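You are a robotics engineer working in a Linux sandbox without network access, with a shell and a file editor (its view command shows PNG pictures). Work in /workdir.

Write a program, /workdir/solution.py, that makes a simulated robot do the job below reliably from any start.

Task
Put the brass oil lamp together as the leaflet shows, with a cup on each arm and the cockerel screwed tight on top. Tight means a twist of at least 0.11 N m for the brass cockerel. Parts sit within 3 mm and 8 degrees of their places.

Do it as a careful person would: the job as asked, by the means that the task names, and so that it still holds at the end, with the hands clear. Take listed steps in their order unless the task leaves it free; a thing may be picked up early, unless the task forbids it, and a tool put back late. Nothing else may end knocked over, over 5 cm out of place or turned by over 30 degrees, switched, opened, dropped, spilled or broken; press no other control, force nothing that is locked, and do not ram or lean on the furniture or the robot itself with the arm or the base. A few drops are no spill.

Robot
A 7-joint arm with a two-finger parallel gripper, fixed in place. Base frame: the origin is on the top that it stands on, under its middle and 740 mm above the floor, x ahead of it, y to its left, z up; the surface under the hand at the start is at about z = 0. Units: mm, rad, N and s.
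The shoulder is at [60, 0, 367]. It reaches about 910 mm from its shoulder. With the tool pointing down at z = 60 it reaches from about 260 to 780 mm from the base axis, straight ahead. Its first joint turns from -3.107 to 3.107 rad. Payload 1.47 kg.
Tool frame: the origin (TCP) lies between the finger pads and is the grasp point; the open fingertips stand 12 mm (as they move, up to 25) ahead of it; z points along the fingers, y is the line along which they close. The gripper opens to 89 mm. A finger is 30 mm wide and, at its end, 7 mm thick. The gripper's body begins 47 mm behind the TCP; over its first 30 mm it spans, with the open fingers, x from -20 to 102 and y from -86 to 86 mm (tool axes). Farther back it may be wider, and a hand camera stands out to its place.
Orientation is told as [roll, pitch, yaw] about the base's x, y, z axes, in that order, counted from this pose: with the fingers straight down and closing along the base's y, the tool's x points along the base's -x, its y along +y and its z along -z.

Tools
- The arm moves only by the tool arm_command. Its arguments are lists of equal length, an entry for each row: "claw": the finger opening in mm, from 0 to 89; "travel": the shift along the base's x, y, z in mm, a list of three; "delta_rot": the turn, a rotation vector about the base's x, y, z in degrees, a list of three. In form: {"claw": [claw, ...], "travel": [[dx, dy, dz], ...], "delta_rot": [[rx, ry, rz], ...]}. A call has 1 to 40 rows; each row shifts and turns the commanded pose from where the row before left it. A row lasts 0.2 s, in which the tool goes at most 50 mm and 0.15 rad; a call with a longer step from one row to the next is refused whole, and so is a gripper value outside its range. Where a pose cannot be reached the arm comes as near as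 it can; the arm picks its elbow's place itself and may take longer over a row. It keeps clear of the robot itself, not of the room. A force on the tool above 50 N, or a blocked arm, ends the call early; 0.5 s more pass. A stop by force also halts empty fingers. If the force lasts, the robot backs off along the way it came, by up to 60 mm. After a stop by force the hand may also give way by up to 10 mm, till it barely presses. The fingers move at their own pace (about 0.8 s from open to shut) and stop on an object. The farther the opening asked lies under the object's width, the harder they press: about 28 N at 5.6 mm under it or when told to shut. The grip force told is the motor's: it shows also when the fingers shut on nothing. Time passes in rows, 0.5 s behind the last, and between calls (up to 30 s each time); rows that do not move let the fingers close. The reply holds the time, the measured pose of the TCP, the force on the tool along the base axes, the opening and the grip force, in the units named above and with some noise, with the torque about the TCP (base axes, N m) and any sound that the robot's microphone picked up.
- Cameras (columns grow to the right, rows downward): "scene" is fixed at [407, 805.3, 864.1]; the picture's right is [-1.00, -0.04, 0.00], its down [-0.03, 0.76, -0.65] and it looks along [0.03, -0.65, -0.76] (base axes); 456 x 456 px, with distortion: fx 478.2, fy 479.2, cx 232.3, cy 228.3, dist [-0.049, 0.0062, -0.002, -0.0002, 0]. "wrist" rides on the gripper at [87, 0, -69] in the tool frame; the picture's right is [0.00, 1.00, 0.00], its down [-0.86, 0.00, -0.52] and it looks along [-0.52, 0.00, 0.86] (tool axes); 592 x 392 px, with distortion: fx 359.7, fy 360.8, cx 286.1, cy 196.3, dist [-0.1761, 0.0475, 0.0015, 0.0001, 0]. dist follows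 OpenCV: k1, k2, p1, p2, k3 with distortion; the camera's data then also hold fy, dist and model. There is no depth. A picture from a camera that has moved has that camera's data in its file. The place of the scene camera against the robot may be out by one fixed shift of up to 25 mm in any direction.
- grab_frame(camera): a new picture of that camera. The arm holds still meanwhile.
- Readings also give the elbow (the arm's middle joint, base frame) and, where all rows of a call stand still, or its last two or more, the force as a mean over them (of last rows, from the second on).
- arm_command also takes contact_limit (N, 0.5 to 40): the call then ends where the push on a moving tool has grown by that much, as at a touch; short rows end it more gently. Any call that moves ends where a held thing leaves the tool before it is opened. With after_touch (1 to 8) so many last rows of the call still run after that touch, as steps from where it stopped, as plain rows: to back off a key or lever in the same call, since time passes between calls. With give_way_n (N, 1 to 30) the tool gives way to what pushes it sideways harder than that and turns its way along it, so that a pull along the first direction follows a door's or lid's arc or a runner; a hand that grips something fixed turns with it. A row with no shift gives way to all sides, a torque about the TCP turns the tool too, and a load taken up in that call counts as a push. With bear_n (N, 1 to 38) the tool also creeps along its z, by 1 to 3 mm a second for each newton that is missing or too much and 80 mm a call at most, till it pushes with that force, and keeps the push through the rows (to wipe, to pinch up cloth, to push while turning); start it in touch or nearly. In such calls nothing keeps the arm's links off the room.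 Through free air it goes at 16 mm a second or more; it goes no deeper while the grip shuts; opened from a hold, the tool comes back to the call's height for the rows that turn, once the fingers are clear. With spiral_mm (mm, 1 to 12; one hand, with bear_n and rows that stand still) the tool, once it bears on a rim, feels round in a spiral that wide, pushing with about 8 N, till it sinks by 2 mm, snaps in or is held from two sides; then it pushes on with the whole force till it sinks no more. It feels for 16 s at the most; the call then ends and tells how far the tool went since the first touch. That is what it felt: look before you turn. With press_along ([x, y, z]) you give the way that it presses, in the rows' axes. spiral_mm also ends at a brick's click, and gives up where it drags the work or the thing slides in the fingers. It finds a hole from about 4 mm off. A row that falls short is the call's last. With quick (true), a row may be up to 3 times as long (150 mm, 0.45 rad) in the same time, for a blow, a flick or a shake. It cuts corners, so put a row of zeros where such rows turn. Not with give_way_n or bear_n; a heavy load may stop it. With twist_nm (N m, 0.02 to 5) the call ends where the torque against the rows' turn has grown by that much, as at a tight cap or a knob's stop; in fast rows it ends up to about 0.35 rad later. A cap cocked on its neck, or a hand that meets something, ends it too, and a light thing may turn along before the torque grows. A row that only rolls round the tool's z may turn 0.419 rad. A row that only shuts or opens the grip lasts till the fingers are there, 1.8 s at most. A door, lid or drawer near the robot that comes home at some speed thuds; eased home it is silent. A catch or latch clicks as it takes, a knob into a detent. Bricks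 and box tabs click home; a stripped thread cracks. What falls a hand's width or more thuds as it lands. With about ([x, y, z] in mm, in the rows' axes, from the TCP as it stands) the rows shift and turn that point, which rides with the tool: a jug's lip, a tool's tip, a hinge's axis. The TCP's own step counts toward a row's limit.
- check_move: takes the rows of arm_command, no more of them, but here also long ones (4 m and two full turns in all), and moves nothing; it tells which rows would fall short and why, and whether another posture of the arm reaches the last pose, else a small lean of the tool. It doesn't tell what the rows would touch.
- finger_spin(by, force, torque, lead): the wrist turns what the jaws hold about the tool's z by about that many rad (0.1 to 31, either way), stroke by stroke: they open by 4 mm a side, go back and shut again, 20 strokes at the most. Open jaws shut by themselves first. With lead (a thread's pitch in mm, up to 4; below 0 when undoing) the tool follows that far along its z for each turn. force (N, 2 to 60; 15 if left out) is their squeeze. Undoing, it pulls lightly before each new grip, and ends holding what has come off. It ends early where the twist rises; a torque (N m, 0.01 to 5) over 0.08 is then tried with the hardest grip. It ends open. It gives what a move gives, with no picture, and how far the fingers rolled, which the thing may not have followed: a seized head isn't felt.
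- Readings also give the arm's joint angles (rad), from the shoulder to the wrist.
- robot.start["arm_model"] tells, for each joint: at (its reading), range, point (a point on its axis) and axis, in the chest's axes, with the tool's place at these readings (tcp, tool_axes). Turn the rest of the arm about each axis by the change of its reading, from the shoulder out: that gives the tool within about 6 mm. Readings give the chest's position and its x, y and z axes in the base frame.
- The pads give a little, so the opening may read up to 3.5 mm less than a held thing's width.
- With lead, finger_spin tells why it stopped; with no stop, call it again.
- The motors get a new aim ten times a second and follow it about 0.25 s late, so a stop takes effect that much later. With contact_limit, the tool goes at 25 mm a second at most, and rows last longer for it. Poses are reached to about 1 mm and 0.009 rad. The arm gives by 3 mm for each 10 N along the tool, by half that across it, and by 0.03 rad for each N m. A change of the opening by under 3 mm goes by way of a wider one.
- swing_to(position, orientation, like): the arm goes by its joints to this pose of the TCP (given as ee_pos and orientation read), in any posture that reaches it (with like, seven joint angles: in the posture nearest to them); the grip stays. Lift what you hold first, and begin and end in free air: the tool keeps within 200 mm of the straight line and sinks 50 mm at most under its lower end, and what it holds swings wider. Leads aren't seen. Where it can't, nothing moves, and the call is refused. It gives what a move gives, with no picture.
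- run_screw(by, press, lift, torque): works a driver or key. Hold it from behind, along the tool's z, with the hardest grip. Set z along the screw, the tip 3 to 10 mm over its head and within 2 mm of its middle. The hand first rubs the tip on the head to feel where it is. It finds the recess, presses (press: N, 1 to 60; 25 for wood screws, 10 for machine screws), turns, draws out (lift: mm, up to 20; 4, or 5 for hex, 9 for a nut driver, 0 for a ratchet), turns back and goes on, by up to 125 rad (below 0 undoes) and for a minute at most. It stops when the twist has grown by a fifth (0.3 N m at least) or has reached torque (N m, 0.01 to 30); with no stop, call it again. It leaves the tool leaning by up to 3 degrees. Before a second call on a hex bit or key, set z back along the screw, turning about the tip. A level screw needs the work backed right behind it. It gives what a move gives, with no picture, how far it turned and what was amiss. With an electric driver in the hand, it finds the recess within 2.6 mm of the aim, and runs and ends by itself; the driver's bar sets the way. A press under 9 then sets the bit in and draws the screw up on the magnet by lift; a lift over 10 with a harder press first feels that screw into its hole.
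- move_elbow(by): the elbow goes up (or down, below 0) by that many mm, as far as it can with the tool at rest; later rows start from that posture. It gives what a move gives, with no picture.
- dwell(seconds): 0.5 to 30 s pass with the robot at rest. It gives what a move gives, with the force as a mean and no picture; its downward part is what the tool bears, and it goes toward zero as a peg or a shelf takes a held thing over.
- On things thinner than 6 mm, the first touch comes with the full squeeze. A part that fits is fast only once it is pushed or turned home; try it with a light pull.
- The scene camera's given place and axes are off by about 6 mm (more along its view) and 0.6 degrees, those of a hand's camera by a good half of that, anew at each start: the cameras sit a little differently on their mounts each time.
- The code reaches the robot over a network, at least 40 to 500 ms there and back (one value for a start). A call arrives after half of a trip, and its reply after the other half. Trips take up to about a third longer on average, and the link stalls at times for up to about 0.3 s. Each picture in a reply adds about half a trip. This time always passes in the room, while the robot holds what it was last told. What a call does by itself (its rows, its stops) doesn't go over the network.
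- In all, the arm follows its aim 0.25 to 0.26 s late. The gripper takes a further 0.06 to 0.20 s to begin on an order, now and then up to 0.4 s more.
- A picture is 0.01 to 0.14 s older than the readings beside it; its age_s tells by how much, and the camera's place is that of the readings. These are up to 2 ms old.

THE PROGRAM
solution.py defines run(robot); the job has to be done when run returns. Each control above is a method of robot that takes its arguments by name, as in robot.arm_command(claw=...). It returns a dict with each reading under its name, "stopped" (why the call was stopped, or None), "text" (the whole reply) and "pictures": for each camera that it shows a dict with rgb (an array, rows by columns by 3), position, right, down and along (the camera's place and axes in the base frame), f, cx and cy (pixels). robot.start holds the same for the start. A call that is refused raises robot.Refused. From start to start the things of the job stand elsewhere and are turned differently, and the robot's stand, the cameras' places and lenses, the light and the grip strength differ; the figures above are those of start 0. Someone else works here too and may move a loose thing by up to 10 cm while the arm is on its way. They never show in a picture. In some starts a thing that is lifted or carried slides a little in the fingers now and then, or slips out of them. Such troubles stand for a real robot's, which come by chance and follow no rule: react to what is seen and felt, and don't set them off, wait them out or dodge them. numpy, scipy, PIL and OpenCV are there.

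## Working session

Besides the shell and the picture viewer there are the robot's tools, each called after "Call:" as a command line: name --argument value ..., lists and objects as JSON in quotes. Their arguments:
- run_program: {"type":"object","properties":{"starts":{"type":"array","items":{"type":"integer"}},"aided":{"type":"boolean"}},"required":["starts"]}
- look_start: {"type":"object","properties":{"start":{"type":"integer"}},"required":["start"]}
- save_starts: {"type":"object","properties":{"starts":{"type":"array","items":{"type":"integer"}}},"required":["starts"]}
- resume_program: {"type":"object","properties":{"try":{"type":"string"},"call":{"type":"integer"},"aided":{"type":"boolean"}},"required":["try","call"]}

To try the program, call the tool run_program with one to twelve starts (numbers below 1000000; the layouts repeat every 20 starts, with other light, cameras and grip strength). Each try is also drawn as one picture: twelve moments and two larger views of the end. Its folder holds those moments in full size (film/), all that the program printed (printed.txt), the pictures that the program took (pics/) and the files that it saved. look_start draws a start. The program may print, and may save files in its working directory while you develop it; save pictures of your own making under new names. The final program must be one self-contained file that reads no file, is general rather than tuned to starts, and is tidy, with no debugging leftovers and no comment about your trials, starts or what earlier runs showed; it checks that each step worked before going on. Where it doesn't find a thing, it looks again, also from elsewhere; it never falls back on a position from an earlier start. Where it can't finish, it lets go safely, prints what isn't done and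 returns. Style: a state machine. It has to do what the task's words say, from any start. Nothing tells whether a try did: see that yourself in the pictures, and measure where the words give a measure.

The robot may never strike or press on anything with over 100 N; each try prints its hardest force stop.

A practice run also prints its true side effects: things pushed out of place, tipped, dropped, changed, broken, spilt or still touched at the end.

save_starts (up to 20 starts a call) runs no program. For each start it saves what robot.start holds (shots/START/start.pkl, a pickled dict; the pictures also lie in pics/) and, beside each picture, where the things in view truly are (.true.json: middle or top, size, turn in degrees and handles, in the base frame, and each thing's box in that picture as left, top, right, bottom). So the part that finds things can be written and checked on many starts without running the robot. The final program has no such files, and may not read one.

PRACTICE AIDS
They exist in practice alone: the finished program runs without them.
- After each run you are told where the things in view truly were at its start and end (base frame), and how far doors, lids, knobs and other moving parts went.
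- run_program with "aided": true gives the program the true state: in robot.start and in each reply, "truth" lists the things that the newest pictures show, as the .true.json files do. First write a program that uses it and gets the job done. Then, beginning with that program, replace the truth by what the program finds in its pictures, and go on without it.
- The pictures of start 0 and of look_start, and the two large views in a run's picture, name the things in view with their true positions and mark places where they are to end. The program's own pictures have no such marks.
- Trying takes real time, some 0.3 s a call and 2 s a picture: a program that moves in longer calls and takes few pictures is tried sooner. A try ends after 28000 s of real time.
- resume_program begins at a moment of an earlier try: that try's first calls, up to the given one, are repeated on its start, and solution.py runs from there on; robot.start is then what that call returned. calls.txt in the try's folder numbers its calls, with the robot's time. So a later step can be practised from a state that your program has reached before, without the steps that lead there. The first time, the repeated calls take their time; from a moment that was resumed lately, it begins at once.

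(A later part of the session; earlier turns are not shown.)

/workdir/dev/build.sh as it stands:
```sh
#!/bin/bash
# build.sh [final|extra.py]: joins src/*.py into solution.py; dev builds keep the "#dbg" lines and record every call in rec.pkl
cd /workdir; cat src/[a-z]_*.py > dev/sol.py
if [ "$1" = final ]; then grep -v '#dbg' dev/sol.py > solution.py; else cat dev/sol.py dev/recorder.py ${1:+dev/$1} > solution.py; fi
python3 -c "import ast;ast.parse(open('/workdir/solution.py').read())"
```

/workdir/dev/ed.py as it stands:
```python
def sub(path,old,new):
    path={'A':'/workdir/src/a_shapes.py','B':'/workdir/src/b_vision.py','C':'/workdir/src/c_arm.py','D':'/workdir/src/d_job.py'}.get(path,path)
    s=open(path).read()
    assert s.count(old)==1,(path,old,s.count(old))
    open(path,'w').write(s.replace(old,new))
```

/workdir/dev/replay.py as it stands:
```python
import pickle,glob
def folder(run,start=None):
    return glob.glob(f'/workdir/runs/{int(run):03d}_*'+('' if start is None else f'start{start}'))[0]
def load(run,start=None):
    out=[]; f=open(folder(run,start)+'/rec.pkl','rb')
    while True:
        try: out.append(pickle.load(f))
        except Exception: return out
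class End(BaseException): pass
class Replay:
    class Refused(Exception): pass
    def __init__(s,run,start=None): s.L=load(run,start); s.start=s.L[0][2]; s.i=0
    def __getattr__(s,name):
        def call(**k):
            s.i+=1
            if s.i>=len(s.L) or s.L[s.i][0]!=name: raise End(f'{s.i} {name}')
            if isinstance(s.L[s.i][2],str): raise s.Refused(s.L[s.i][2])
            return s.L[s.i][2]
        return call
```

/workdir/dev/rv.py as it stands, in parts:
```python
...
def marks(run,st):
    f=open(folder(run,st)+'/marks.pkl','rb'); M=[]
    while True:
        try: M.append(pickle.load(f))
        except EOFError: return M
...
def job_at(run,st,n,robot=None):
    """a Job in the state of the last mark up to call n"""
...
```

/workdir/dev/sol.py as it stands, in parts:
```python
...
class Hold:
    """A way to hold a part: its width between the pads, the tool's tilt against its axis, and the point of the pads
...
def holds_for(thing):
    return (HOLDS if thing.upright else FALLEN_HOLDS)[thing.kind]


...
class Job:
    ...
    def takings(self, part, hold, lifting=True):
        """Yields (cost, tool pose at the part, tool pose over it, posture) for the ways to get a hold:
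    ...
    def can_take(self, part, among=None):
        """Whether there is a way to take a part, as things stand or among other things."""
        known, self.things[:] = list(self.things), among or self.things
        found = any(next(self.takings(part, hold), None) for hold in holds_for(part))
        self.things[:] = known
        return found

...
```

```bash
cd /workdir && cat src/a_shapes.py; cat dev/ed.py; cat dev/plan.py | head -60
```

```text
"""Assembles the brass oil lamp: pan, column, branch and bead go down the rod of the foot,
the cockerel is screwed on top, and a cup goes on each arm.

Parts are found and measured by fitting their outlines in the hand camera's pictures.
Lengths are in mm, angles in rad; a pose is a 4 x 4 matrix in the base frame.
"""
import itertools
from collections import Counter
from contextlib import suppress
from copy import copy
from enum import Enum

import cv2
import numpy as np
from scipy.sparse.csgraph import dijkstra
from scipy.spatial import cKDTree
from scipy.spatial.transform import Rotation

UP = np.array([0.0, 0.0, 1.0])
FINGERS_DOWN = np.diag([-1.0, 1.0, -1.0])
deg = np.radians


class Trouble(Exception):
    """A step did not go as planned."""


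class Slipped(Exception):
    """The part is no longer between the fingers."""


class NoWay(Trouble):
    """The arm has no clear way to where it should go."""


# ---------------------------------------------------------------- geometry

def pose(position=(0, 0, 0), turn=(0, 0, 0)):
    T = np.eye(4)
    T[:3, :3] = Rotation.from_rotvec(turn).as_matrix()
    T[:3, 3] = position
    return T


def spin(angle):
    return pose(turn=angle * UP)


def raised(T, height):
    return pose(height * UP) @ T


def apply(T, points):
    return np.asarray(points) @ T[:3, :3].T + T[:3, 3]


def inverse(T):
    return np.linalg.inv(T)


def turn_between(A, B):
    """The rotation vector, in base axes, that takes the axes of A to those of B."""
    return Rotation.from_matrix(B[..., :3, :3] @ np.swapaxes(A[..., :3, :3], -1, -2)).as_rotvec()


def norm(v):
    return np.linalg.norm(v, axis=-1)


def wrap(angle):
    return (angle + np.pi) % (2 * np.pi) - np.pi


def bearing(v):
    return np.arctan2(v[1], v[0])


def lean(T):
    """How far the z axis of T is from the vertical."""
    return np.arccos(np.clip(T[2, 2], -1, 1))


def tool_pose(position, heading, tilt):
    """Fingers down, then swung forward by tilt; a positive tilt brings the camera lower."""
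    T = pose(position) @ spin(heading) @ pose(turn=(0, -tilt, 0))
    T[:3, :3] = T[:3, :3] @ FINGERS_DOWN
    return T


def heading_of(T):
    return bearing(T[:2, 1]) - np.pi / 2


def tilt_of(T):
    return np.arctan2(-T[2, 0], -T[2, 2])


def grid(*axes):
    return np.array(list(itertools.product(*axes)), float)


# ---------------------------------------------------------------- shapes, as lists of convex pieces

def turned(profile, sides=32, x=0.0):
    a = np.arange(sides) * 2 * np.pi / sides
    rings = [np.c_[x + r * np.cos(a), r * np.sin(a), np.full(sides, z)] for r, z in profile]
    return [np.vstack(pair) for pair in zip(rings, rings[1:])]


def tube(path, radius):
    a = np.arange(10) * 2 * np.pi / 10
    along = np.gradient(np.array(path, float), axis=0)
    along /= norm(along)[:, None]
    rings = [np.c_[x - dz * radius * np.cos(a), radius * np.sin(a), z + dx * radius * np.cos(a)]
             for (x, z), (dx, dz) in zip(path, along)]
    return [np.vstack(pair) for pair in zip(rings, rings[1:])]


def plate(corners, half):
    return np.array([(x, y, z) for y in (-half, half) for x, z in corners], float)


ROD_TOP = 205.0
PEG_RADIUS, PEG_FOOT, PEG_TOP = 64.0, 10.0, 21.5
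ARM_ANGLES = np.arange(3) * 2 * np.pi / 3
PEGS = np.array([apply(spin(a), (PEG_RADIUS, 0, PEG_FOOT)) for a in ARM_ANGLES])
BRANCH_ARM = (tube([(13, 12), (22, 17.5), (30, 17.5), (45, 6), (60, 5)], 3.8)
              + turned([(8.5, 1.5), (12.2, 9), (12.2, PEG_FOOT), (3.7, PEG_FOOT), (3.7, PEG_TOP)],
                       20, PEG_RADIUS))
SHAPES = {
    "foot": turned([(62.1, 0), (62.3, 3.5), (56, 5), (55.4, 9.3), (50, 9.7), (42.8, 19.4), (30, 24), (16.5, 31.6),
                    (14.4, 35), (18.2, 40), (3.8, 40), (3.8, 202.5), (2.5, ROD_TOP)], 48),
    "pan": turned([(47, 0), (55, 3.5), (61.3, 12.1), (68.1, 13.4), (68.1, 14.3), (60, 14), (52, 5), (44, 3), (13, 3),
                   (13, 22)], 48),
    "column": turned([(16.2, 0), (16.3, 3.5), (10.5, 6.6), (18, 15.5), (19, 20.6), (16.1, 27.7), (11.1, 35.4),
                      (8.8, 52), (13.4, 54.8), (9.8, 58.2), (14.1, 62), (14.1, 66)]),
    "branch": turned([(13.7, 0), (13.7, 26)]) + [apply(spin(a), p) for a in ARM_ANGLES for p in BRANCH_ARM],
    "bead": turned([(14.1, 0), (14.1, 2.6), (8.8, 5.9), (15.2, 13), (17, 17.6), (15.6, 22), (8.3, 29.4), (14, 33.3),
                    (14.1, 36)]),
    "cockerel": turned([(14.8, 0), (14.8, 14.8), (12.5, 17.6), (3, 22)]) + [plate(p, 4.9) for p in (
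        [(-3.8, 22), (4.1, 22), (4.3, 27.5), (-4.1, 27.5)],
        [(-4.1, 27.5), (4.3, 27.5), (11.9, 31.6), (16.2, 38.3), (-1, 42.5), (-14.3, 33)],
        [(16.2, 38.3), (16.3, 50.4), (5.5, 45.5), (-1, 42.5)],
        [(-1, 42.5), (-8.1, 46.5), (-20.5, 42), (-14.3, 33)],
        [(-8.1, 46.5), (-20.5, 42), (-26.7, 56.8), (-18.7, 64.7), (-12.9, 62.3)],
        [(16.3, 50.4), (23.8, 58.4), (18.9, 64.1), (11.9, 67.5), (9.8, 61.3), (5.5, 45.5)])],
    "cup": turned([(11.9, 0), (11.8, 13.6), (18.8, 18.3), (21.7, 23.9), (23.1, 34)]),
}
PARTS = ["foot", "pan", "column", "branch", "bead", "cockerel", "cup", "cup", "cup"]
SEAT = {"pan": 40.0, "column": 62.0, "branch": 128.0, "bead": 154.0, "cockerel": 199.0}
# The turns that make a part look different, and those (about x and y) by which it can lie or lean after a fall.
SPINS = {"branch": deg(np.arange(0, 120, 12)), "cockerel": deg(np.arange(0, 360, 15))}
RESTS = {"column": deg([(95, 0), (180, 0)]), "bead": deg([(80, 0)]), "cup": deg([(67, 0), (180, 0)]),
         "cockerel": deg([(101, 0), (-101, 0), (0, 81), (0, -78)])}
PROPS = {kind: [deg(angle) * np.array(axis) for angle in range(12, 180 if kind in RESTS else 50, 30)
                for axis in ((1, 0), (-1, 0), (0, 1), (0, -1))[:4 if kind in SPINS else 1]] for kind in PARTS[1:]}
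WAVY = {"pan": 1.3}
LEAFLET_WIDTH, LEAFLET_DEPTH, LEAFLET_HEIGHT = 424.0, 175.0, 265.0


def skin(pieces, spacing):
    """Points about so far apart all over a shape."""
    points = []
    for piece in pieces:
        half = len(piece) // 2
        loops = [np.vstack([np.linspace(a, b, int(norm(piece - np.roll(piece, 1, 0))[1:half].max() / spacing) + 2)
                            for a, b in zip(loop, np.roll(loop, -1, 0))]) for loop in (piece[:half], piece[half:])]
        points.append(np.linspace(*loops, int(norm(loops[0] - loops[1]).max() / spacing) + 2).reshape(-1, 3))
    points = np.vstack(points)
    return points[np.unique(np.round(points / spacing), axis=0, return_index=True)[1]]


SKINS = {kind: skin(pieces, 6.0) for kind, pieces in SHAPES.items()}


class Thing:
    """A part and where it is: on the "table", in the "hand" or on the "lamp". A guess may also be "propped"."""

    def __init__(self, kind, T, where="table", pieces=None):
        self.kind, self.T, self.where = kind, T, where
        self.pieces = pieces or SHAPES[kind]
        points = np.vstack(SHAPES[kind])
        self.radius, self.height = norm(points[:, :2]).max(), points[:, 2].max()

    def at(self, T):
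        return Thing(self.kind, T, self.where, self.pieces)

    @property
    def position(self):
        return self.T[:3, 3]

    @property
    def middle(self):
        return apply(self.T, (0, 0, min(self.height / 2, 34)))

    @property
    def corners(self):
        return apply(self.T, np.vstack(self.pieces))

    @property
    def upright(self):
        return lean(self.T) < 0.06

    @property
    def spins(self):
        return SPINS.get(self.kind, [0.0]) if abs(self.T[2, 2]) > 0.99 else SPINS["cockerel"]

    def spun(self, angle):
        """Turned about the vertical through its middle."""
        return self.at(pose(self.middle) @ spin(angle) @ pose(-self.middle) @ self.T)

    def settle(self):
        """Rests it on the table, quite upright if it nearly is."""
        if self.upright:
            self.T = pose(self.position) @ spin(bearing(self.T[:2, 0]))
        self.T = raised(self.T, -self.corners[:, 2].min())
        return self


def fingertip(opening):
    """How far the fingertips stand ahead of the TCP."""
    return np.sqrt(66.0 ** 2 - (opening / 2 - 5.5) ** 2) - 41.0


def finger_boxes(opening):
    """Pads, their backs and the knuckles, as (low corner, high corner) in the tool frame."""
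    y, z = opening / 2, fingertip(opening)
    one = np.array([[(-15, y, z - 49), (15, y + 7, z)],
                    [(-9, y + 7, z - 49), (9, y + 14, z - 6)],
                    [(-14, y + 2, z - 62), (14, y + 24, z - 40)]])
    return np.vstack([one, np.sort(one * [1, -1, 1], axis=1)])


def body_boxes(opening):
    """Links, housing, counterweight, camera with its stalk, and wrist."""
    y, z = 50 + 0.42 * opening, fingertip(opening) - 64
    return np.array([[(-8, -y, -85), (8, -opening / 2, z)], [(-8, opening / 2, -85), (8, y, z)],
                     [(-25, -52, -90), (25, 52, -49)], [(-35, -50, -151), (35, 50, -90)],
                     [(-54, -18, -119), (-30, 18, -83)],
                     [(73, -14, -100), (101, 14, -65)], [(73, -14, -95), (110, 14, -78)],
                     [(30, -6, -130), (80, 6, -90)], [(-40, -45, -295), (40, 45, -151)]], float)


def box_corners(boxes):
    return boxes[:, grid((0, 1), (0, 1), (0, 1)).astype(int), np.arange(3)]


def sub(path,old,new):
    path={'A':'/workdir/src/a_shapes.py','B':'/workdir/src/b_vision.py','C':'/workdir/src/c_arm.py','D':'/workdir/src/d_job.py'}.get(path,path)
    s=open(path).read()
    assert s.count(old)==1,(path,old,s.count(old))
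    open(path,'w').write(s.replace(old,new))
# offline planning test over layouts, optionally with parts shifted at random
import sys,time,pickle,os
from rv import *
from fake import Fake
from truth import things as truth
sol.dbg=lambda *a:None
def leaflet_of(i,foot):
    f=f'/workdir/dev/leaf_{i%20}.pkl'
    if os.path.exists(f): return pickle.load(open(f,'rb'))
    for t in truth(i):
        if t['name']=='leaflet':
            for a in (0,90,180,270):
                T=pose((*t['centre'][:2],0))@spin(deg(t['yaw']+a))
                y=apply(inverse(T),foot)[1]
                if y<0 and a in ((0,180) if t['size'][0]>400 else (90,270)): return T@pose((0,-LEAFLET_DEPTH/2,0))
def make(i):
    R=Fake(i); j=Job(R)
    for t in truth(i):
        k=t['name'].split()[-1]
        if k!='leaflet': j.add(Thing(k,pose((*t['centre'][:2],0))@spin(deg(t['yaw']+90*(k=='branch')))))
    j.room.leaflet=leaflet_of(i,j.foot.position)
    if j.room.leaflet is not None: j.room.furnish(np.zeros((0,3)))
    j.look=lambda:None; j.homes=[t.position.copy() for t in j.things]
    j.rise(400)
    return j
def step(j,part,info=''):
    arm=j.arm; what='look'
    try:
        j.look_round(part.middle,170+1.5*part.radius,(5,-10,20,-25,35))
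        what='pick'
        hold,end,serves=arm.travel(j.pickings(part)); h=arm.T; grip=inverse(end)@part.T
        info+=('' if part.upright else f'L{np.degrees(lean(part.T)):.0f}:')+f"{hold.tilt:.0f}"+('s' if norm((h-end)[:2,3])>5 else '')+('' if hold.width==HOLDS[part.kind][0].width else f'w{hold.width:.0f}')
        arm.grip(hold.width); part.where='hand'; arm.load=(part,grip); what='place'
        seat=arm.travel((j.onto_lamp if serves else j.onto_table)(part,hold,grip)); part.T=seat; part.where='lamp' if serves else 'table'; arm.load=None; arm.grip(89)
        if not serves:
            if not part.upright:
                z=part.T[:3,2]; part.T=pose(part.position)@spin(bearing(z)+np.pi/2)@pose(turn=(*RESTS[part.kind][0],0)); part.settle()
            return info+('>>' if j.early else '>')
        if part.kind=='branch': info+='@%.0f'%np.degrees(wrap(3*(bearing(part.T[:2,0])-bearing(part.position-arm.chain.shoulder)))/3)
        what='verify'
        j.look_round(j.foot.position+120*UP,260,(30,20,10,-5))
        if part.kind=='cockerel':
            what='screw'; paths=[(raised(end,75),end) for end in part.T@inverse(NUT_HOLD.grips)]
            ways=sorted(arm.postures(paths,[0,0],66,[part]),key=lambda way:abs(way[2][6]+0.7))
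            arm.travel((k,paths[k][0],q) for _,k,q in ways); info+=f'({arm.q[6]:.1f})'
        return info
    except Trouble as e:
        info+=f'FAIL-{what}{part.position[:2].round()}'
        part.T=pose(j.seats(part.kind)[0]) if part.where!='lamp' else part.T; part.where='lamp'; arm.load=None; arm.grip(89)
        return info
_route=Arm.route; NR=[0]
def route(self,goal):
    w=_route(self,goal); NR[0]+=w is None; return w
Arm.route=route
def jiggle(j,seed):
    """every part is shifted by up to 100 mm to a free place on the table"""
    rng=np.random.default_rng(seed); L=j.room.leaflet
    for t in [j.foot]+j.loose():
        for _ in range(100):
            a=rng.uniform(0,6.28); T=pose(t.position+rng.uniform(30,100)*np.array([np.cos(a),np.sin(a),0]))@spin(rng.uniform(0,6.28)); p=T[:3,3]
```

```bash
cd /workdir && cat dev/rv.py; ls runs | tail -30; ls runs/032* | head -30
```

```text
# helpers for offline work on recorded tries
import pickle,cv2,numpy as np,sol
from sol import *
from replay import load,folder
np.set_printoptions(precision=2,suppress=True,linewidth=170)
sol.dbg=print; sol.checkpoint=lambda *a:None
def marks(run,st):
    f=open(folder(run,st)+'/marks.pkl','rb'); M=[]
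    while True:
        try: M.append(pickle.load(f))
        except EOFError: return M
def views(run,st,want=None):
    """call number -> View (with .rgb), corrected with the try's last mount error"""
    L=load(run,st); R=type('R',(),{'start':L[0][2]}); A=Arm(R); eye=Eye(); V={}
    try: eye.error=marks(run,st)[-1]['error']; eye.calibrated=True
    except FileNotFoundError: pass
    for i,(n,k,r) in enumerate(L):
        if n=='grab_frame':
            if want is None or i in want:
                R.grab_frame=lambda camera:r; V[i]=eye.correct(A.picture())
        elif isinstance(r,dict) and 'ee_pos' in r: A.reading=r
    return V,eye
def things_at(run,st,n):
    m=[m for m in marks(run,st) if m['n']<=n][-1]
    return [Thing(t[0],t[1],t[2]) for t in m['things']],m
def draw(view,things,box=None,size=520,pad=10,pts=None):
    uv=np.vstack([view.project(apply(t.T,outline(view,t)[0])) for t in things]) if pts is None else pts
    lo=np.maximum(uv.min(0)-pad,0).astype(int); hi=np.minimum(uv.max(0)+pad,view.size).astype(int)
    if box: lo,hi=np.array(box[:2]),np.array(box[2:])
    s=size/max(hi-lo); rgb=view.tone**2
    im=cv2.resize((255*(rgb[lo[1]:hi[1],lo[0]:hi[0],::-1]/255)**.7).astype(np.uint8),None,fx=s,fy=s,interpolation=cv2.INTER_CUBIC)
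    for q in (uv-lo+.5)*s-.5: cv2.circle(im,tuple(np.round(q).astype(int).tolist()),1 if s>2.5 else 0,(255,0,0),-1)
    return im[::-1,::-1]
def sheet(ims,nc,name='v.png'):
    rows=[]
    w=max(i.shape[1] for i in ims)
    for j in range(0,len(ims),nc):
        r=ims[j:j+nc]; h=max(i.shape[0] for i in r); r=[cv2.copyMakeBorder(i,0,h-i.shape[0],0,w-i.shape[1],0) for i in r]
        rows.append(np.hstack(r+[np.zeros_like(r[0])]*(nc-len(r))))
    cv2.imwrite('/workdir/dev/'+name,np.vstack(rows))
def job_at(run,st,n,robot=None):
    """a Job in the state of the last mark up to call n"""
    import os
    th,m=things_at(run,st,n)
    j=Job(robot or type('R',(),{'start':marks(run,st)[0]['start']})); j.things[:]=th; j.foot=[t for t in th if t.kind=='foot'][0]
    j.part=None if m['part'] is None else th[m['part']]; j.eye.error=m['error']; j.eye.calibrated=True
    j.room.leaflet,j.room.fixed,j.room.fence,j.room.clutter=m['leaflet'],m['fixed'],m['fence'],m['clutter']; vars(j).update(m['extra']); j.arm.claw=m['claw']
    j.room.furnish(np.zeros((0,3)))
    j.arm.load=None if m['grip'] is None else (j.part,m['grip'])
    if os.path.exists(folder(run,st)+'/rec.pkl'): j.arm.reading=[r for _,_,r in load(run,st)[:n+1] if isinstance(r,dict) and 'ee_pos' in r][-1]
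    return j
028_start119
028_start120
029_start121
029_start122
029_start123
029_start124
029_start125
029_start126
029_start127
029_start128
029_start137
029_start139
029_start157
029_start159
030_start121
030_start139
031_start0
031_start4
031_start5
031_start6
031_start7
031_start8
032_start1
032_start12
032_start15
032_start18
032_start2
032_start3
032_start6
032_start9
runs/032_start1:
calls.txt
film
film.png
log.txt
marks.pkl
pics
printed.txt
rec.pkl
solution.py

runs/032_start12:
calls.txt
film
film.png
log.txt
marks.pkl
pics
printed.txt
rec.pkl
solution.py

runs/032_start15:
calls.txt
film
film.png
log.txt
marks.pkl
pics
printed.txt
```

```bash
cd /workdir && export OMP_NUM_THREADS=1 OPENBLAS_NUM_THREADS=1 && cp -r src dev/src_032 && python - <<'E'
import sys; sys.path.insert(0,'dev')
from ed import sub
sub('D','''    "column": [Hold(28, t, t / 5, 45) for t in (40, 37, -40, 20, 0, -20, -55)],''','''    "column": [Hold(28, t, t / 5, 45) for t in (40, 37, -40, 20, 0, -20, -55)]
    + [Hold(28, t, 0, 57, exact=False) for t in (0, 25, -25, 45, -45)],''')
E
dev/build.sh && cd dev && tail -30 ../runs/032_start2/log.txt | cut -c1-200 && python - <<'E'
from rv import *
M=marks('032',2)
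for m in M[-14:]: print(m['n'], m.get('state'))
E
```

```text
[278] SHOVE column 802.0
[281] TROUBLE no clear way
[281] RECOVER column 812.4
[283] CHOOSE column 827.6
[283] VERIFY column 827.6
[287] lamp [0.75] [ 300.45 -131.41   -0.23] [ 0.07 -0.19 -0.  ]
[287] CHOOSE column 834.0
[287] MEASURE column 834.0
[293] [0.9] [ 215.35 -139.88    0.22] 0.1 0.19231296142830726
[293] SHOVE column 853.3
[296] TROUBLE no clear way
[296] RECOVER column 863.3
[299] CHOOSE column 879.0
[299] VERIFY column 879.0
[303] lamp [0.83] [ 300.16 -131.4    -0.32] [-0.25 -0.09 -0.  ]
[303] CHOOSE column 886.6
[303] MEASURE column 886.6
[309] [0.92] [ 215.42 -140.15    0.14] 0.2 0.09411752627206002
[309] SHOVE column 906.8
[312] TROUBLE no clear way
[312] RECOVER column 917.2
[314] CHOOSE column 932.1
[314] VERIFY column 932.1
[318] lamp [0.78] [ 300.48 -131.34   -0.16] [ 0.2   0.02 -0.  ]
[318] CHOOSE column 939.4
[318] MEASURE column 939.4
[324] [0.88] [ 215.4  -140.21    0.12] 0.2 0.07458343580098202
[324] SHOVE column 960.0
[327] TROUBLE no clear way
[327] GIVE_UP column 970.0
293 SHOVE
296 RECOVER
299 CHOOSE
299 VERIFY
303 CHOOSE
303 MEASURE
309 SHOVE
312 RECOVER
314 CHOOSE
314 VERIFY
318 CHOOSE
318 MEASURE
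324 SHOVE
327 GIVE_UP
```

```bash
cd /workdir/dev && export OMP_NUM_THREADS=1 OPENBLAS_NUM_THREADS=1 && python - <<'E'
from rv import *
j=job_at('032',2,324)
p=j.part
print(p.kind,p.position)
for h in holds_for(p):
    print(h.tilt,h.height,h.exact,len(list(itertools.islice(j.takings(p,h),3))),len(list(itertools.islice(j.takings(p,h,lifting=False),3))))
print(j.can_take(p))
E
cat ../src/c_arm.py
```

```text
column [ 215.4  -140.21    0.  ]
40 45 True 0 0
37 45 True 0 0
-40 45 True 0 0
20 45 True 0 0
0 45 True 0 0
-20 45 True 0 0
-55 45 True 0 0
0 57 False 0 3
25 57 False 3 3
-25 57 False 3 3
45 57 False 0 0
-45 57 False 0 0
True
# ---------------------------------------------------------------- kinematics and room

class Chain:
    """The arm's kinematics, for many postures at once."""

    def __init__(self, start):
        model, chest = start["arm_model"], np.array(start["chest position"])
        self.zero, self.limits = np.array(model["at"]), np.array(model["range"])
        self.pivots, self.axes = np.array(model["point"]) + chest, np.array(model["axis"])
        self.axes /= norm(self.axes)[:, None]
        self.cross = np.array([np.cross(np.eye(3), axis) for axis in self.axes])
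        self.tool = pose(model["tcp"] + chest, Rotation.from_matrix(np.transpose(model["tool_axes"])).as_rotvec())
        self.shoulder = self.pivots[1]

    def forward(self, Q):
        """Tool poses, and a point and an axis of each joint."""
        turns = np.atleast_2d(Q) - self.zero
        R, t = np.tile(np.eye(3), (len(turns), 1, 1)), np.zeros((len(turns), 3))
        pivots, axes = [], []
        for angle, pivot, axis, K in zip(turns.T[:, :, None, None], self.pivots, self.axes, self.cross):
            pivots.append(R @ pivot + t)
            axes.append(R @ axis)
            R = R @ (np.eye(3) + np.sin(angle) * K + (1 - np.cos(angle)) * K @ K)
            t = pivots[-1] - R @ pivot
        T = np.tile(np.eye(4), (len(turns), 1, 1))
        T[:, :3, :3], T[:, :3, 3] = R, t
        return T @ self.tool, np.stack(pivots, 1), np.stack(axes, 1)

    @staticmethod
    def jacobian(T, pivots, axes):
        return np.concatenate([np.cross(axes, T[:, None, :3, 3] - pivots) / 300, axes], 2).transpose(0, 2, 1)

    def solve(self, goals, Q, ease=0):
        """Postures near Q for the tool poses, and which of them are good: on target and not contorted.
        For ease steps they also drift away from joint limits and towards a raised elbow."""
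        Q = np.array(Q, float)
        low, high = self.limits.T
        for step in range(ease + 10):
            T, pivots, axes = self.forward(Q)
            miss = np.c_[(goals[:, :3, 3] - T[:, :3, 3]) / 300, turn_between(T, goals)]
            J = self.jacobian(T, pivots, axes)
            solver = J.transpose(0, 2, 1) @ np.linalg.inv(J @ J.transpose(0, 2, 1) + 3e-4 * np.eye(6))
            wish = np.zeros_like(Q)
            if step < ease:
                wish += 1.5 * ((low + 0.55 - Q).clip(0) - (Q - high + 0.55).clip(0))
                wish[:, 2] -= 0.12 * Q[:, 2]
            change = wish + (solver @ (miss[..., None] - J @ wish[..., None]))[..., 0]
            Q = (Q + change / np.maximum(1, np.abs(change).max(1, keepdims=True) / 0.4)).clip(low + 0.06, high - 0.06)
        return Q, (norm(miss) < 0.003) & (Q[:, 1] > -1.05) & (np.abs(Q[:, 4]) < 2.1) & (Q[:, 5] > 0.05)

    def strain(self, Q):
        """How awkward postures are: near joint limits or a singularity, folded, or with the elbow aside."""
        T, pivots, axes = self.forward(Q)
        slack = np.minimum(Q - self.limits[:, 0], self.limits[:, 1] - Q)
        agility = np.linalg.svd(self.jacobian(T, pivots, axes), compute_uv=False)[:, -1]
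        reach, elbow = (pivots[:, k, :2] - self.shoulder[:2] for k in (4, 3))
        aside = np.abs(reach[:, 0] * elbow[:, 1] - reach[:, 1] * elbow[:, 0]) / np.maximum(norm(reach), 1)
        return (3 * ((1 - slack / 0.4).clip(0) ** 2).sum(1) + 5 * (1 - agility / 0.2).clip(0) ** 2
                + 4 * (Q[:, 5] - 2.0).clip(0) + aside / 300)


# Balls that cover the forearm: how far back from the wrist, how far aside along the sixth joint's axis, radius.
FOREARM = np.array([(300, 0, 62), (250, 0, 58), (200, 0, 54), (150, 0, 52), (110, 30, 50), (60, 65, 48), (0, 70, 50),
                    (0, 0, 54)], float)


def robot_stand():
    """Points on the robot's own plate, which overhangs the table, and on its base column and pole."""
    x, y = np.linspace(-130, 135, 40), np.linspace(-130, 205, 49)
    points = [grid(x[::3], y[::3], (70, 100)), grid(x, y[[0, -1]], (70, 85, 100)), grid(x[[0, -1]], y, (70, 85, 100))]
    for x, y, radius, top in ((60, 0, 72, 440), (-105, 175, 35, 900)):
        a, z = grid(np.arange(0, 6.2, 0.5), np.arange(100, top, 25)).T
        points.append(np.c_[x + radius * np.cos(a), y + radius * np.sin(a), z])
    return np.vstack(points)


class Room:
    """What the arm must keep clear of."""

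    def __init__(self, chain):
        self.chain = chain
        self.things = []
        self.leaflet = None
        self.sheet = self.clutter = np.zeros((0, 3))
        self.fixed = robot_stand()
        self.fence = None
        self.floor = 0.0

    def furnish(self, clutter):
        """Adds the leaflet and clutter, and fences off the wall behind the leaflet and, at both ends of the table,
        what lies beyond all the places where parts have been."""
        leaflet = self.leaflet
        self.clutter = np.unique(np.vstack([self.clutter, clutter]).round(), axis=0)
        x, up = grid(np.linspace(-1, 1, 22) * (LEAFLET_WIDTH / 2 + 8), np.linspace(0, 1, 15)).T
        self.sheet = apply(leaflet, np.c_[x, up * LEAFLET_DEPTH - 6, up * LEAFLET_HEIGHT + 4])
        self.fixed = np.vstack([robot_stand(), self.clutter])
        along = [apply(inverse(leaflet), t.position)[0] + side for t in self.things for side in (-140, 140)]
        along += [apply(inverse(leaflet), (0, 0, 0))[0] + side for side in (-200, 200)]
        along += self.fence[:2] if self.fence else (-LEAFLET_WIDTH / 2, LEAFLET_WIDTH / 2)
        self.fence = (min(along), max(along), LEAFLET_DEPTH + 45)

    def avoid(self, place, radius, top):
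        """Keeps the arm out of an upright cylinder until the room is next furnished."""
        self.fixed = np.vstack([self.fixed, place + skin(turned([(radius, 0), (radius, top), (0, top)]), 12.0)])

    def solids(self, skip):
        return np.vstack([self.fixed] + [apply(t.T, SKINS[t.kind]) for t in self.things
                                         if t.where != "hand" and t not in skip])

    def obstacles(self, skip=()):
        return cKDTree(np.vstack([self.sheet, self.solids(skip)]), balanced_tree=False)

    def gaps(self, Q, opening, obstacles, load=None):
        """For each posture, the room to spare round the fingers, the hand, the arm and a load (thing, grip)."""
        fingers, body = finger_boxes(opening), body_boxes(opening)
        boxes = np.vstack([fingers, body])
        margins = np.r_[np.full(len(fingers), 2.0), np.full(len(body), 7.0)]
        centres, halves, corners = boxes.mean(1), np.ptp(boxes, axis=1) / 2, box_corners(boxes)
        radii = np.r_[95, 55, FOREARM[:, 2]]
        for T, pivots, axes in zip(*self.chain.forward(Q)):
            hand = apply(T, corners)
            balls = np.vstack([pivots[3], pivots[5:].mean(0), pivots[4] - FOREARM[:, :2] @ axes[4:6]])
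            gap = [25.0, (hand[..., 2].min(1) - margins).min() - self.floor, (balls[:, 2] - radii).min(),
                   (obstacles.query(balls, distance_upper_bound=120)[0] - radii).min()]
            if self.fence:
                x, y, _ = apply(inverse(self.leaflet), np.vstack([hand.reshape(-1, 3), balls])).T
                size = np.r_[np.zeros(len(x) - len(radii)), radii - 15]
                gap.append(np.min([x - self.fence[0], self.fence[1] - x, self.fence[2] - y] - size) + 10)
            local = (obstacles.data[obstacles.data[:, 2] > hand[..., 2].min() - 32] - T[:3, 3]) @ T[:3, :3]
            near = local[(np.abs(local - (28, 0, -135)) < (115, 120, 190)).all(1)]
            if len(near):
                gap.append((norm((np.abs(near[:, None] - centres) - halves).clip(0)) - margins).min())
            if load:
                body = apply(T @ load[1], SKINS[load[0].kind][::3])
                gap += [obstacles.query(body, distance_upper_bound=30)[0].min() - 4, body[:, 2].min()]
            yield min(gap)

    def is_clear(self, Q, opening, obstacles, spare, load=None):
        Q = np.atleast_2d(Q)
        coarse_first = np.argsort(np.arange(len(Q)) % 4, kind="stable")
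        return all(gap >= spare for gap in self.gaps(Q[coarse_first], opening, obstacles, load))

    def can_lift(self, thing, shift):
        """Whether a thing comes away along a straight line without nearing anything that may overhang it.
        Straight up, it may brush past other loose parts."""
        yielding = [t for t in self.things if t.where == "table" and t.kind != "foot" and norm(shift[:2]) < 1]
        solids, body = self.solids([thing, *yielding]), apply(thing.T, SKINS[thing.kind])
        overhang = cKDTree(solids[solids[:, 2] > thing.middle[2]], balanced_tree=False)
        gaps = [overhang.query(body + step, distance_upper_bound=20)[0].min()
                for step in np.linspace(0 * shift, shift, 12)]
        return min(gaps) > min(gaps[0] - 1, 10)


# ---------------------------------------------------------------- moving

class Arm:
    """Plans and makes moves, and keeps the newest readings."""

    CAMERA = np.array([86.7, 0.0, -69.3])
    SPARE = 14.0

    def __init__(self, robot):
        self.robot, self.reading = robot, robot.start
        self.chain = Chain(robot.start)
        self.room = Room(self.chain)
        self.claw = 89.0
        self.load = self.haven = None
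        self.trail, self.refused = [], []
        picture = robot.start["pictures"]["wrist"]
        self.offset = picture["position"] - apply(self.T, self.CAMERA)
        self.mount = inverse(self.T) @ View(picture, offset=self.offset).stated

    @property
    def T(self):
        T = pose(self.reading["ee_pos"], Rotation.from_euler("xyz", self.reading["orientation"]).as_rotvec())
        T[:3, :3] = T[:3, :3] @ FINGERS_DOWN
        return T

    @property
    def q(self):
        return np.array(self.reading["joint angles"])

    @property
    def opening(self):
        return self.reading["width"]

    def call(self, name, **arguments):
        """Runs a control of the robot and returns why it stopped early, if it did."""
        try:
            self.reading = getattr(self.robot, name)(**arguments)
        except self.robot.Refused as refusal:
            raise NoWay(f"{name} was refused: {refusal}") from None
        if self.load and self.claw == 0 and self.opening < 4:
            raise Slipped()
        return self.reading["stopped"]

    def rows(self, shift=(0, 0, 0), turn=(0, 0, 0), count=1, rest=0):
        """The rows of an even move, followed by some that stand still."""
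        still = [[0.0, 0.0, 0.0]] * rest
        return dict(claw=[float(self.claw)] * (count + rest),
                    travel=[(np.array(shift) / count).tolist()] * count + still,
                    delta_rot=[(np.degrees(turn) / count).tolist()] * count + still)

    def line(self, T, pace=25.0, rest=0, **options):
        """Moves straight to a pose, at pace mm a row."""
        shift, turn = T[:3, 3] - self.T[:3, 3], turn_between(self.T, T)
        count = int(max(min(norm(shift) / pace, 38), norm(turn) / 0.1)) + 1
        return self.call("arm_command", **self.rows(shift, turn, count, rest), **options)

    def back_off(self):
        """Goes straight back to the place in free air where the last travel ended."""
        if self.haven is not None:
            self.line(pose(self.haven - self.T[:3, 3]) @ self.T, pace=12)

    def grip(self, claw):
        self.claw = float(np.clip(claw, 0, 89))
        self.call("arm_command", **self.rows())

    def swing(self, T, like):
        angles = Rotation.from_matrix(T[:3, :3] @ FINGERS_DOWN).as_euler("xyz")
        stopped = self.call("swing_to", position=T[:3, 3].tolist(), orientation=angles.tolist(), like=like.tolist())
        if stopped:
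            raise Trouble(f"a swing was stopped: {stopped}")

    def settle(self, T, within):
        """Brings the tool exactly to a pose close by."""
        aim = T.copy()
        for attempt in range(3):
            miss = T[:3, 3] - self.T[:3, 3]
            if norm(miss[:2]) < within and abs(miss[2]) < 1.5 and norm(turn_between(self.T, T)) < 0.008:
                return
            if attempt:
                aim[:3, 3] += 0.5 * miss
            self.swing(aim, self.q)

    def picture(self):
        view = View(self.robot.grab_frame(camera="wrist")["pictures"]["wrist"], self.T, self.opening, self.offset)
        view.tool = view.stated @ inverse(self.mount)
        return view

    def postures(self, paths, costs, opening, skip=(), load=None):
        """Yields (cost, number of the path, posture at its start), best first, for paths that can be followed.
        A path is a pose in free air and the pose that is reached from it along a straight line."""
        if not paths:
            return
        starts, ends = (np.array(poses) for poses in zip(*paths))
        seeds = np.array([[-a, -0.1, a, 2.1, 0, 1.0, roll] for a in (0, 0.9, -0.9) for roll in (-2, 0, 2)])
        which = np.repeat(np.arange(len(paths)), len(seeds))
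        Q = np.tile(seeds, (len(paths), 1))
        Q[:, 0] += bearing((ends[which, :3, 3] - 200 * ends[which, :3, 2] - self.chain.shoulder).T)
        Q, good = self.chain.solve(ends[which], Q, ease=30)
        good[np.setdiff1d(np.arange(len(Q)), np.unique(np.c_[which, np.round(Q / 0.3)], axis=0,
                                                       return_index=True)[1])] = False
        which, track = which[good], [Q[good]]
        if not len(which):
            return
        good = np.ones(len(which), bool)
        steps = int(norm(ends[:, :3, 3] - starts[:, :3, 3]).max() / 20) + 1
        for share in np.linspace(0, 1, steps + 1)[1:]:
            Q, reached = self.chain.solve(ends[which] + share * (starts[which] - ends[which]), track[-1])
            good &= reached & (np.abs(Q - track[-1]).max(1) < 0.3)
            track.append(Q)
        total = (np.array(costs)[which] + np.max([self.chain.strain(Q) for Q in track], 0)
                 + 0.12 * norm((track[-1] - self.q) * [1, 1, 1, 1, 1, 1, 0.5]))
        track = np.stack(track, 1)
        near, everything = self.room.obstacles(skip), self.room.obstacles()
        arriving = opening if load else self.opening
        for k in np.argsort(total):
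            if (good[k] and total[k] < 9 and self.room.is_clear(track[k], opening, near, 0)
                    and self.room.is_clear(track[k, -1], arriving, everything, self.SPARE + 2, load)):
                yield total[k], which[k], track[k, -1]

    def room_along(self, q, shifts, opening, obstacles):
        """The least room to spare while the tool makes some straight shifts from a posture."""
        Q, T = [q], self.chain.forward(q)[0]
        for shift in shifts:
            steps = int(np.ceil(norm(shift) / 15))
            for _ in range(steps):
                T = pose(shift / steps) @ T
                Q.append(self.chain.solve(T, Q[-1:])[0][0])
        return min(self.room.gaps(np.array(Q[1:]), opening, obstacles))

    def stations(self, goal):
        """Postures to pass through on the way to a goal: round both ends, on arcs at several heights,
        and back along the way that the arm came."""
        ends = self.chain.forward([self.q, goal])[0]
        poses, seeds = [], []
        for T, q in zip(ends, (self.q, goal)):
            for shift in (-80 * T[:3, 2], -160 * T[:3, 2], (80, 0, 50), (-80, 0, 50), (0, 80, 50), (0, -80, 50)):
                poses.append(pose(shift) @ T)
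                seeds.append(q)
        between = np.linspace(self.q, goal, int(np.abs(goal - self.q).max() / 0.5) + 3)
        headings = [heading_of(T) for T in self.chain.forward(between)[0]]
        polar = np.linspace(*[(norm(d[:2]), bearing(d), T[2, 3], tilt_of(T))
                              for T in ends for d in [T[:3, 3] - self.chain.shoulder]], len(between))
        for height, out in itertools.product((170, 250, 330, 410), (0, 90, -110)):
            for (r, a, z, tilt), heading, q in zip(polar, headings, between):
                place = self.chain.shoulder[:2] + (r + out) * np.array([np.cos(a), np.sin(a)])
                poses.append(tool_pose((*place, max(z, height)), heading, tilt))
                seeds.append(q)
        Q, good = self.chain.solve(np.array(poses), seeds)
        Q = np.unique(np.vstack([between[1:-1], Q[good], *self.trail]), axis=0)
        return Q[[not self.was_refused(q) for q in Q]]

    def was_refused(self, q):
        return any(norm((q - other)[:6]) < 0.25 for other in self.refused)

    def route(self, goal):
        """Postures that lead clear of everything to a goal, with a load kept about level."""
        obstacles = self.room.obstacles()
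        spare = min(self.SPARE, *(g - 1 for g in self.room.gaps([self.q], self.opening, obstacles, self.load)))

        def direct(a, b):
            Q = np.linspace(a, b, int(np.abs(b - a).max() / 0.04) + 3)
            T = self.chain.forward(Q)[0]
            places, tips = T[:, :3, 3], T[:, 2, :3]
            return (norm(places - np.linspace(places[0], places[-1], len(Q))).max() < 110
                    and places[:, 2].min() > min(places[[0, -1], 2]) - 25
                    and (not self.load or norm(tips - np.linspace(tips[0], tips[-1], len(Q))).max() < 0.4)
                    and self.room.is_clear(Q, self.opening, obstacles, spare if a is here else self.SPARE, self.load))

        here = self.q
        if direct(here, goal):
            return [goal]
        nodes = self.stations(goal)
        free = np.array(list(self.room.gaps(nodes, self.opening, obstacles, self.load))) > self.SPARE + 2
        nodes = [here, goal, *nodes[free]]
        apart = norm(np.array(nodes)[:, None] - np.array(nodes))
        lengths, passed = 0.5 + apart + 0.2 * apart ** 2, set()
        for _ in range(150):
            way = [1]
            before = dijkstra(lengths, indices=0, return_predecessors=True)[1]
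            while way[0] > 0:
                way.insert(0, before[way[0]])
            if way[0] < 0:
                break
            legs = list(zip(way, way[1:]))
            for a, b in [legs[-1]] + legs[:-1]:
                if (a, b) not in passed and not direct(nodes[a], nodes[b]):
                    lengths[a, b] = 0
                    break
                passed.add((a, b))
            else:
                return [nodes[k] for k in way[1:]]
        return None

    def travel(self, options):
        """Goes to the first of some (tag, pose, posture) that there is a way to, and returns its tag."""
        self.haven, self.refused = None, []
        for tag, T, goal in itertools.islice(options, 10):
            while not self.was_refused(goal) and len(self.refused) < 8 and (way := self.route(goal)):
                self.trail = self.trail[-4:] + [self.q] + way[:-1]
                for q in way:
                    try:
                        self.swing(T if q is goal else self.chain.forward(q)[0][0], q)
                    except NoWay:
                        self.refused.append(q)
                        break
                else:
                    if norm(self.T[:3, 3] - T[:3, 3]) < 6:
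                        self.haven = T[:3, 3]
                        return tag
                    self.refused.append(goal)
        raise NoWay("no clear way")

    def aim_at(self, target, distance, headings, tilts, cost):
        """Takes the camera to look at a point, from the handiest of the given sides that has a free line of sight."""
        screens = self.room.obstacles([t for t in self.room.things if norm((t.middle - target)[:2]) < 10])
        poses, costs = [], []
        for (rank, tilt), heading in itertools.product(enumerate(tilts), headings):
            T = tool_pose((0, 0, 0), heading, tilt)
            poses.append(pose(target - apply(T @ self.mount, (0, -0.1 * distance, distance))) @ T)
            sight = np.linspace(target, (poses[-1] @ self.mount)[:3, 3], 20)[2:]
            costs.append(0.5 * rank + cost(heading) + 2.5 * (screens.query(sight)[0].min() < 12))
        found = self.postures([(T, T) for T in poses], costs, self.opening, load=self.load)
        self.travel((None, poses[k], q) for _, k, q in found)
```

```bash
cd /workdir && export OMP_NUM_THREADS=1 OPENBLAS_NUM_THREADS=1 && (cd dev && timeout 550 python plan.py "range(0,20,3)" 2>&1 | cut -c1-200); dev/build.sh final && python dev/lint.py; wc -l solution.py; grep -n "dbg\|checkpoint" solution.py; cp solution.py dev/final_033.py; rm -rf dev/src_033; cp -r src dev/src_033
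```

```text
0 351 L pan 40 | col 40 | bra 28@0 | bea 15 | coc 20(-0.7) | cup 15 | cup 15 | cup 15 26s noroute 0
3 413 L pan 40 | col 40 | bra 28@24 | bea 15 | coc 0(-2.2) | cup 30s | cup 30 | cup 15 29s noroute 0
6 387 L pan 40 | col 40 | bra 28@22 | bea 15 | coc 20(-2.2) | cup 30 | cup 15 | cup 15 28s noroute 0
9 424 L pan 40 | col 40 | bra 28@-59 | bea 15 | coc -45w30(-2.1) | cup 15 | cup 15 | cup 15 34s noroute 0
12 456 L pan 40 | col 40 | bra 28@-40 | bea 15 | coc 20(-1.1) | cup 15 | cup 15 | cup 15 30s noroute 0
15 462 L pan 40 | col 40 | bra 28@-49 | bea 15 | coc 20(-1.2) | cup 30 | cup 15 | cup 15 26s noroute 0
18 563 L pan 40 | col 40 | cup -55>> | bra 28@-55 | bea 15 | coc 20(0.6) | cup 15 | cup 15 | cup 15 33s noroute 0
[] 1849 []
1849 solution.py
```

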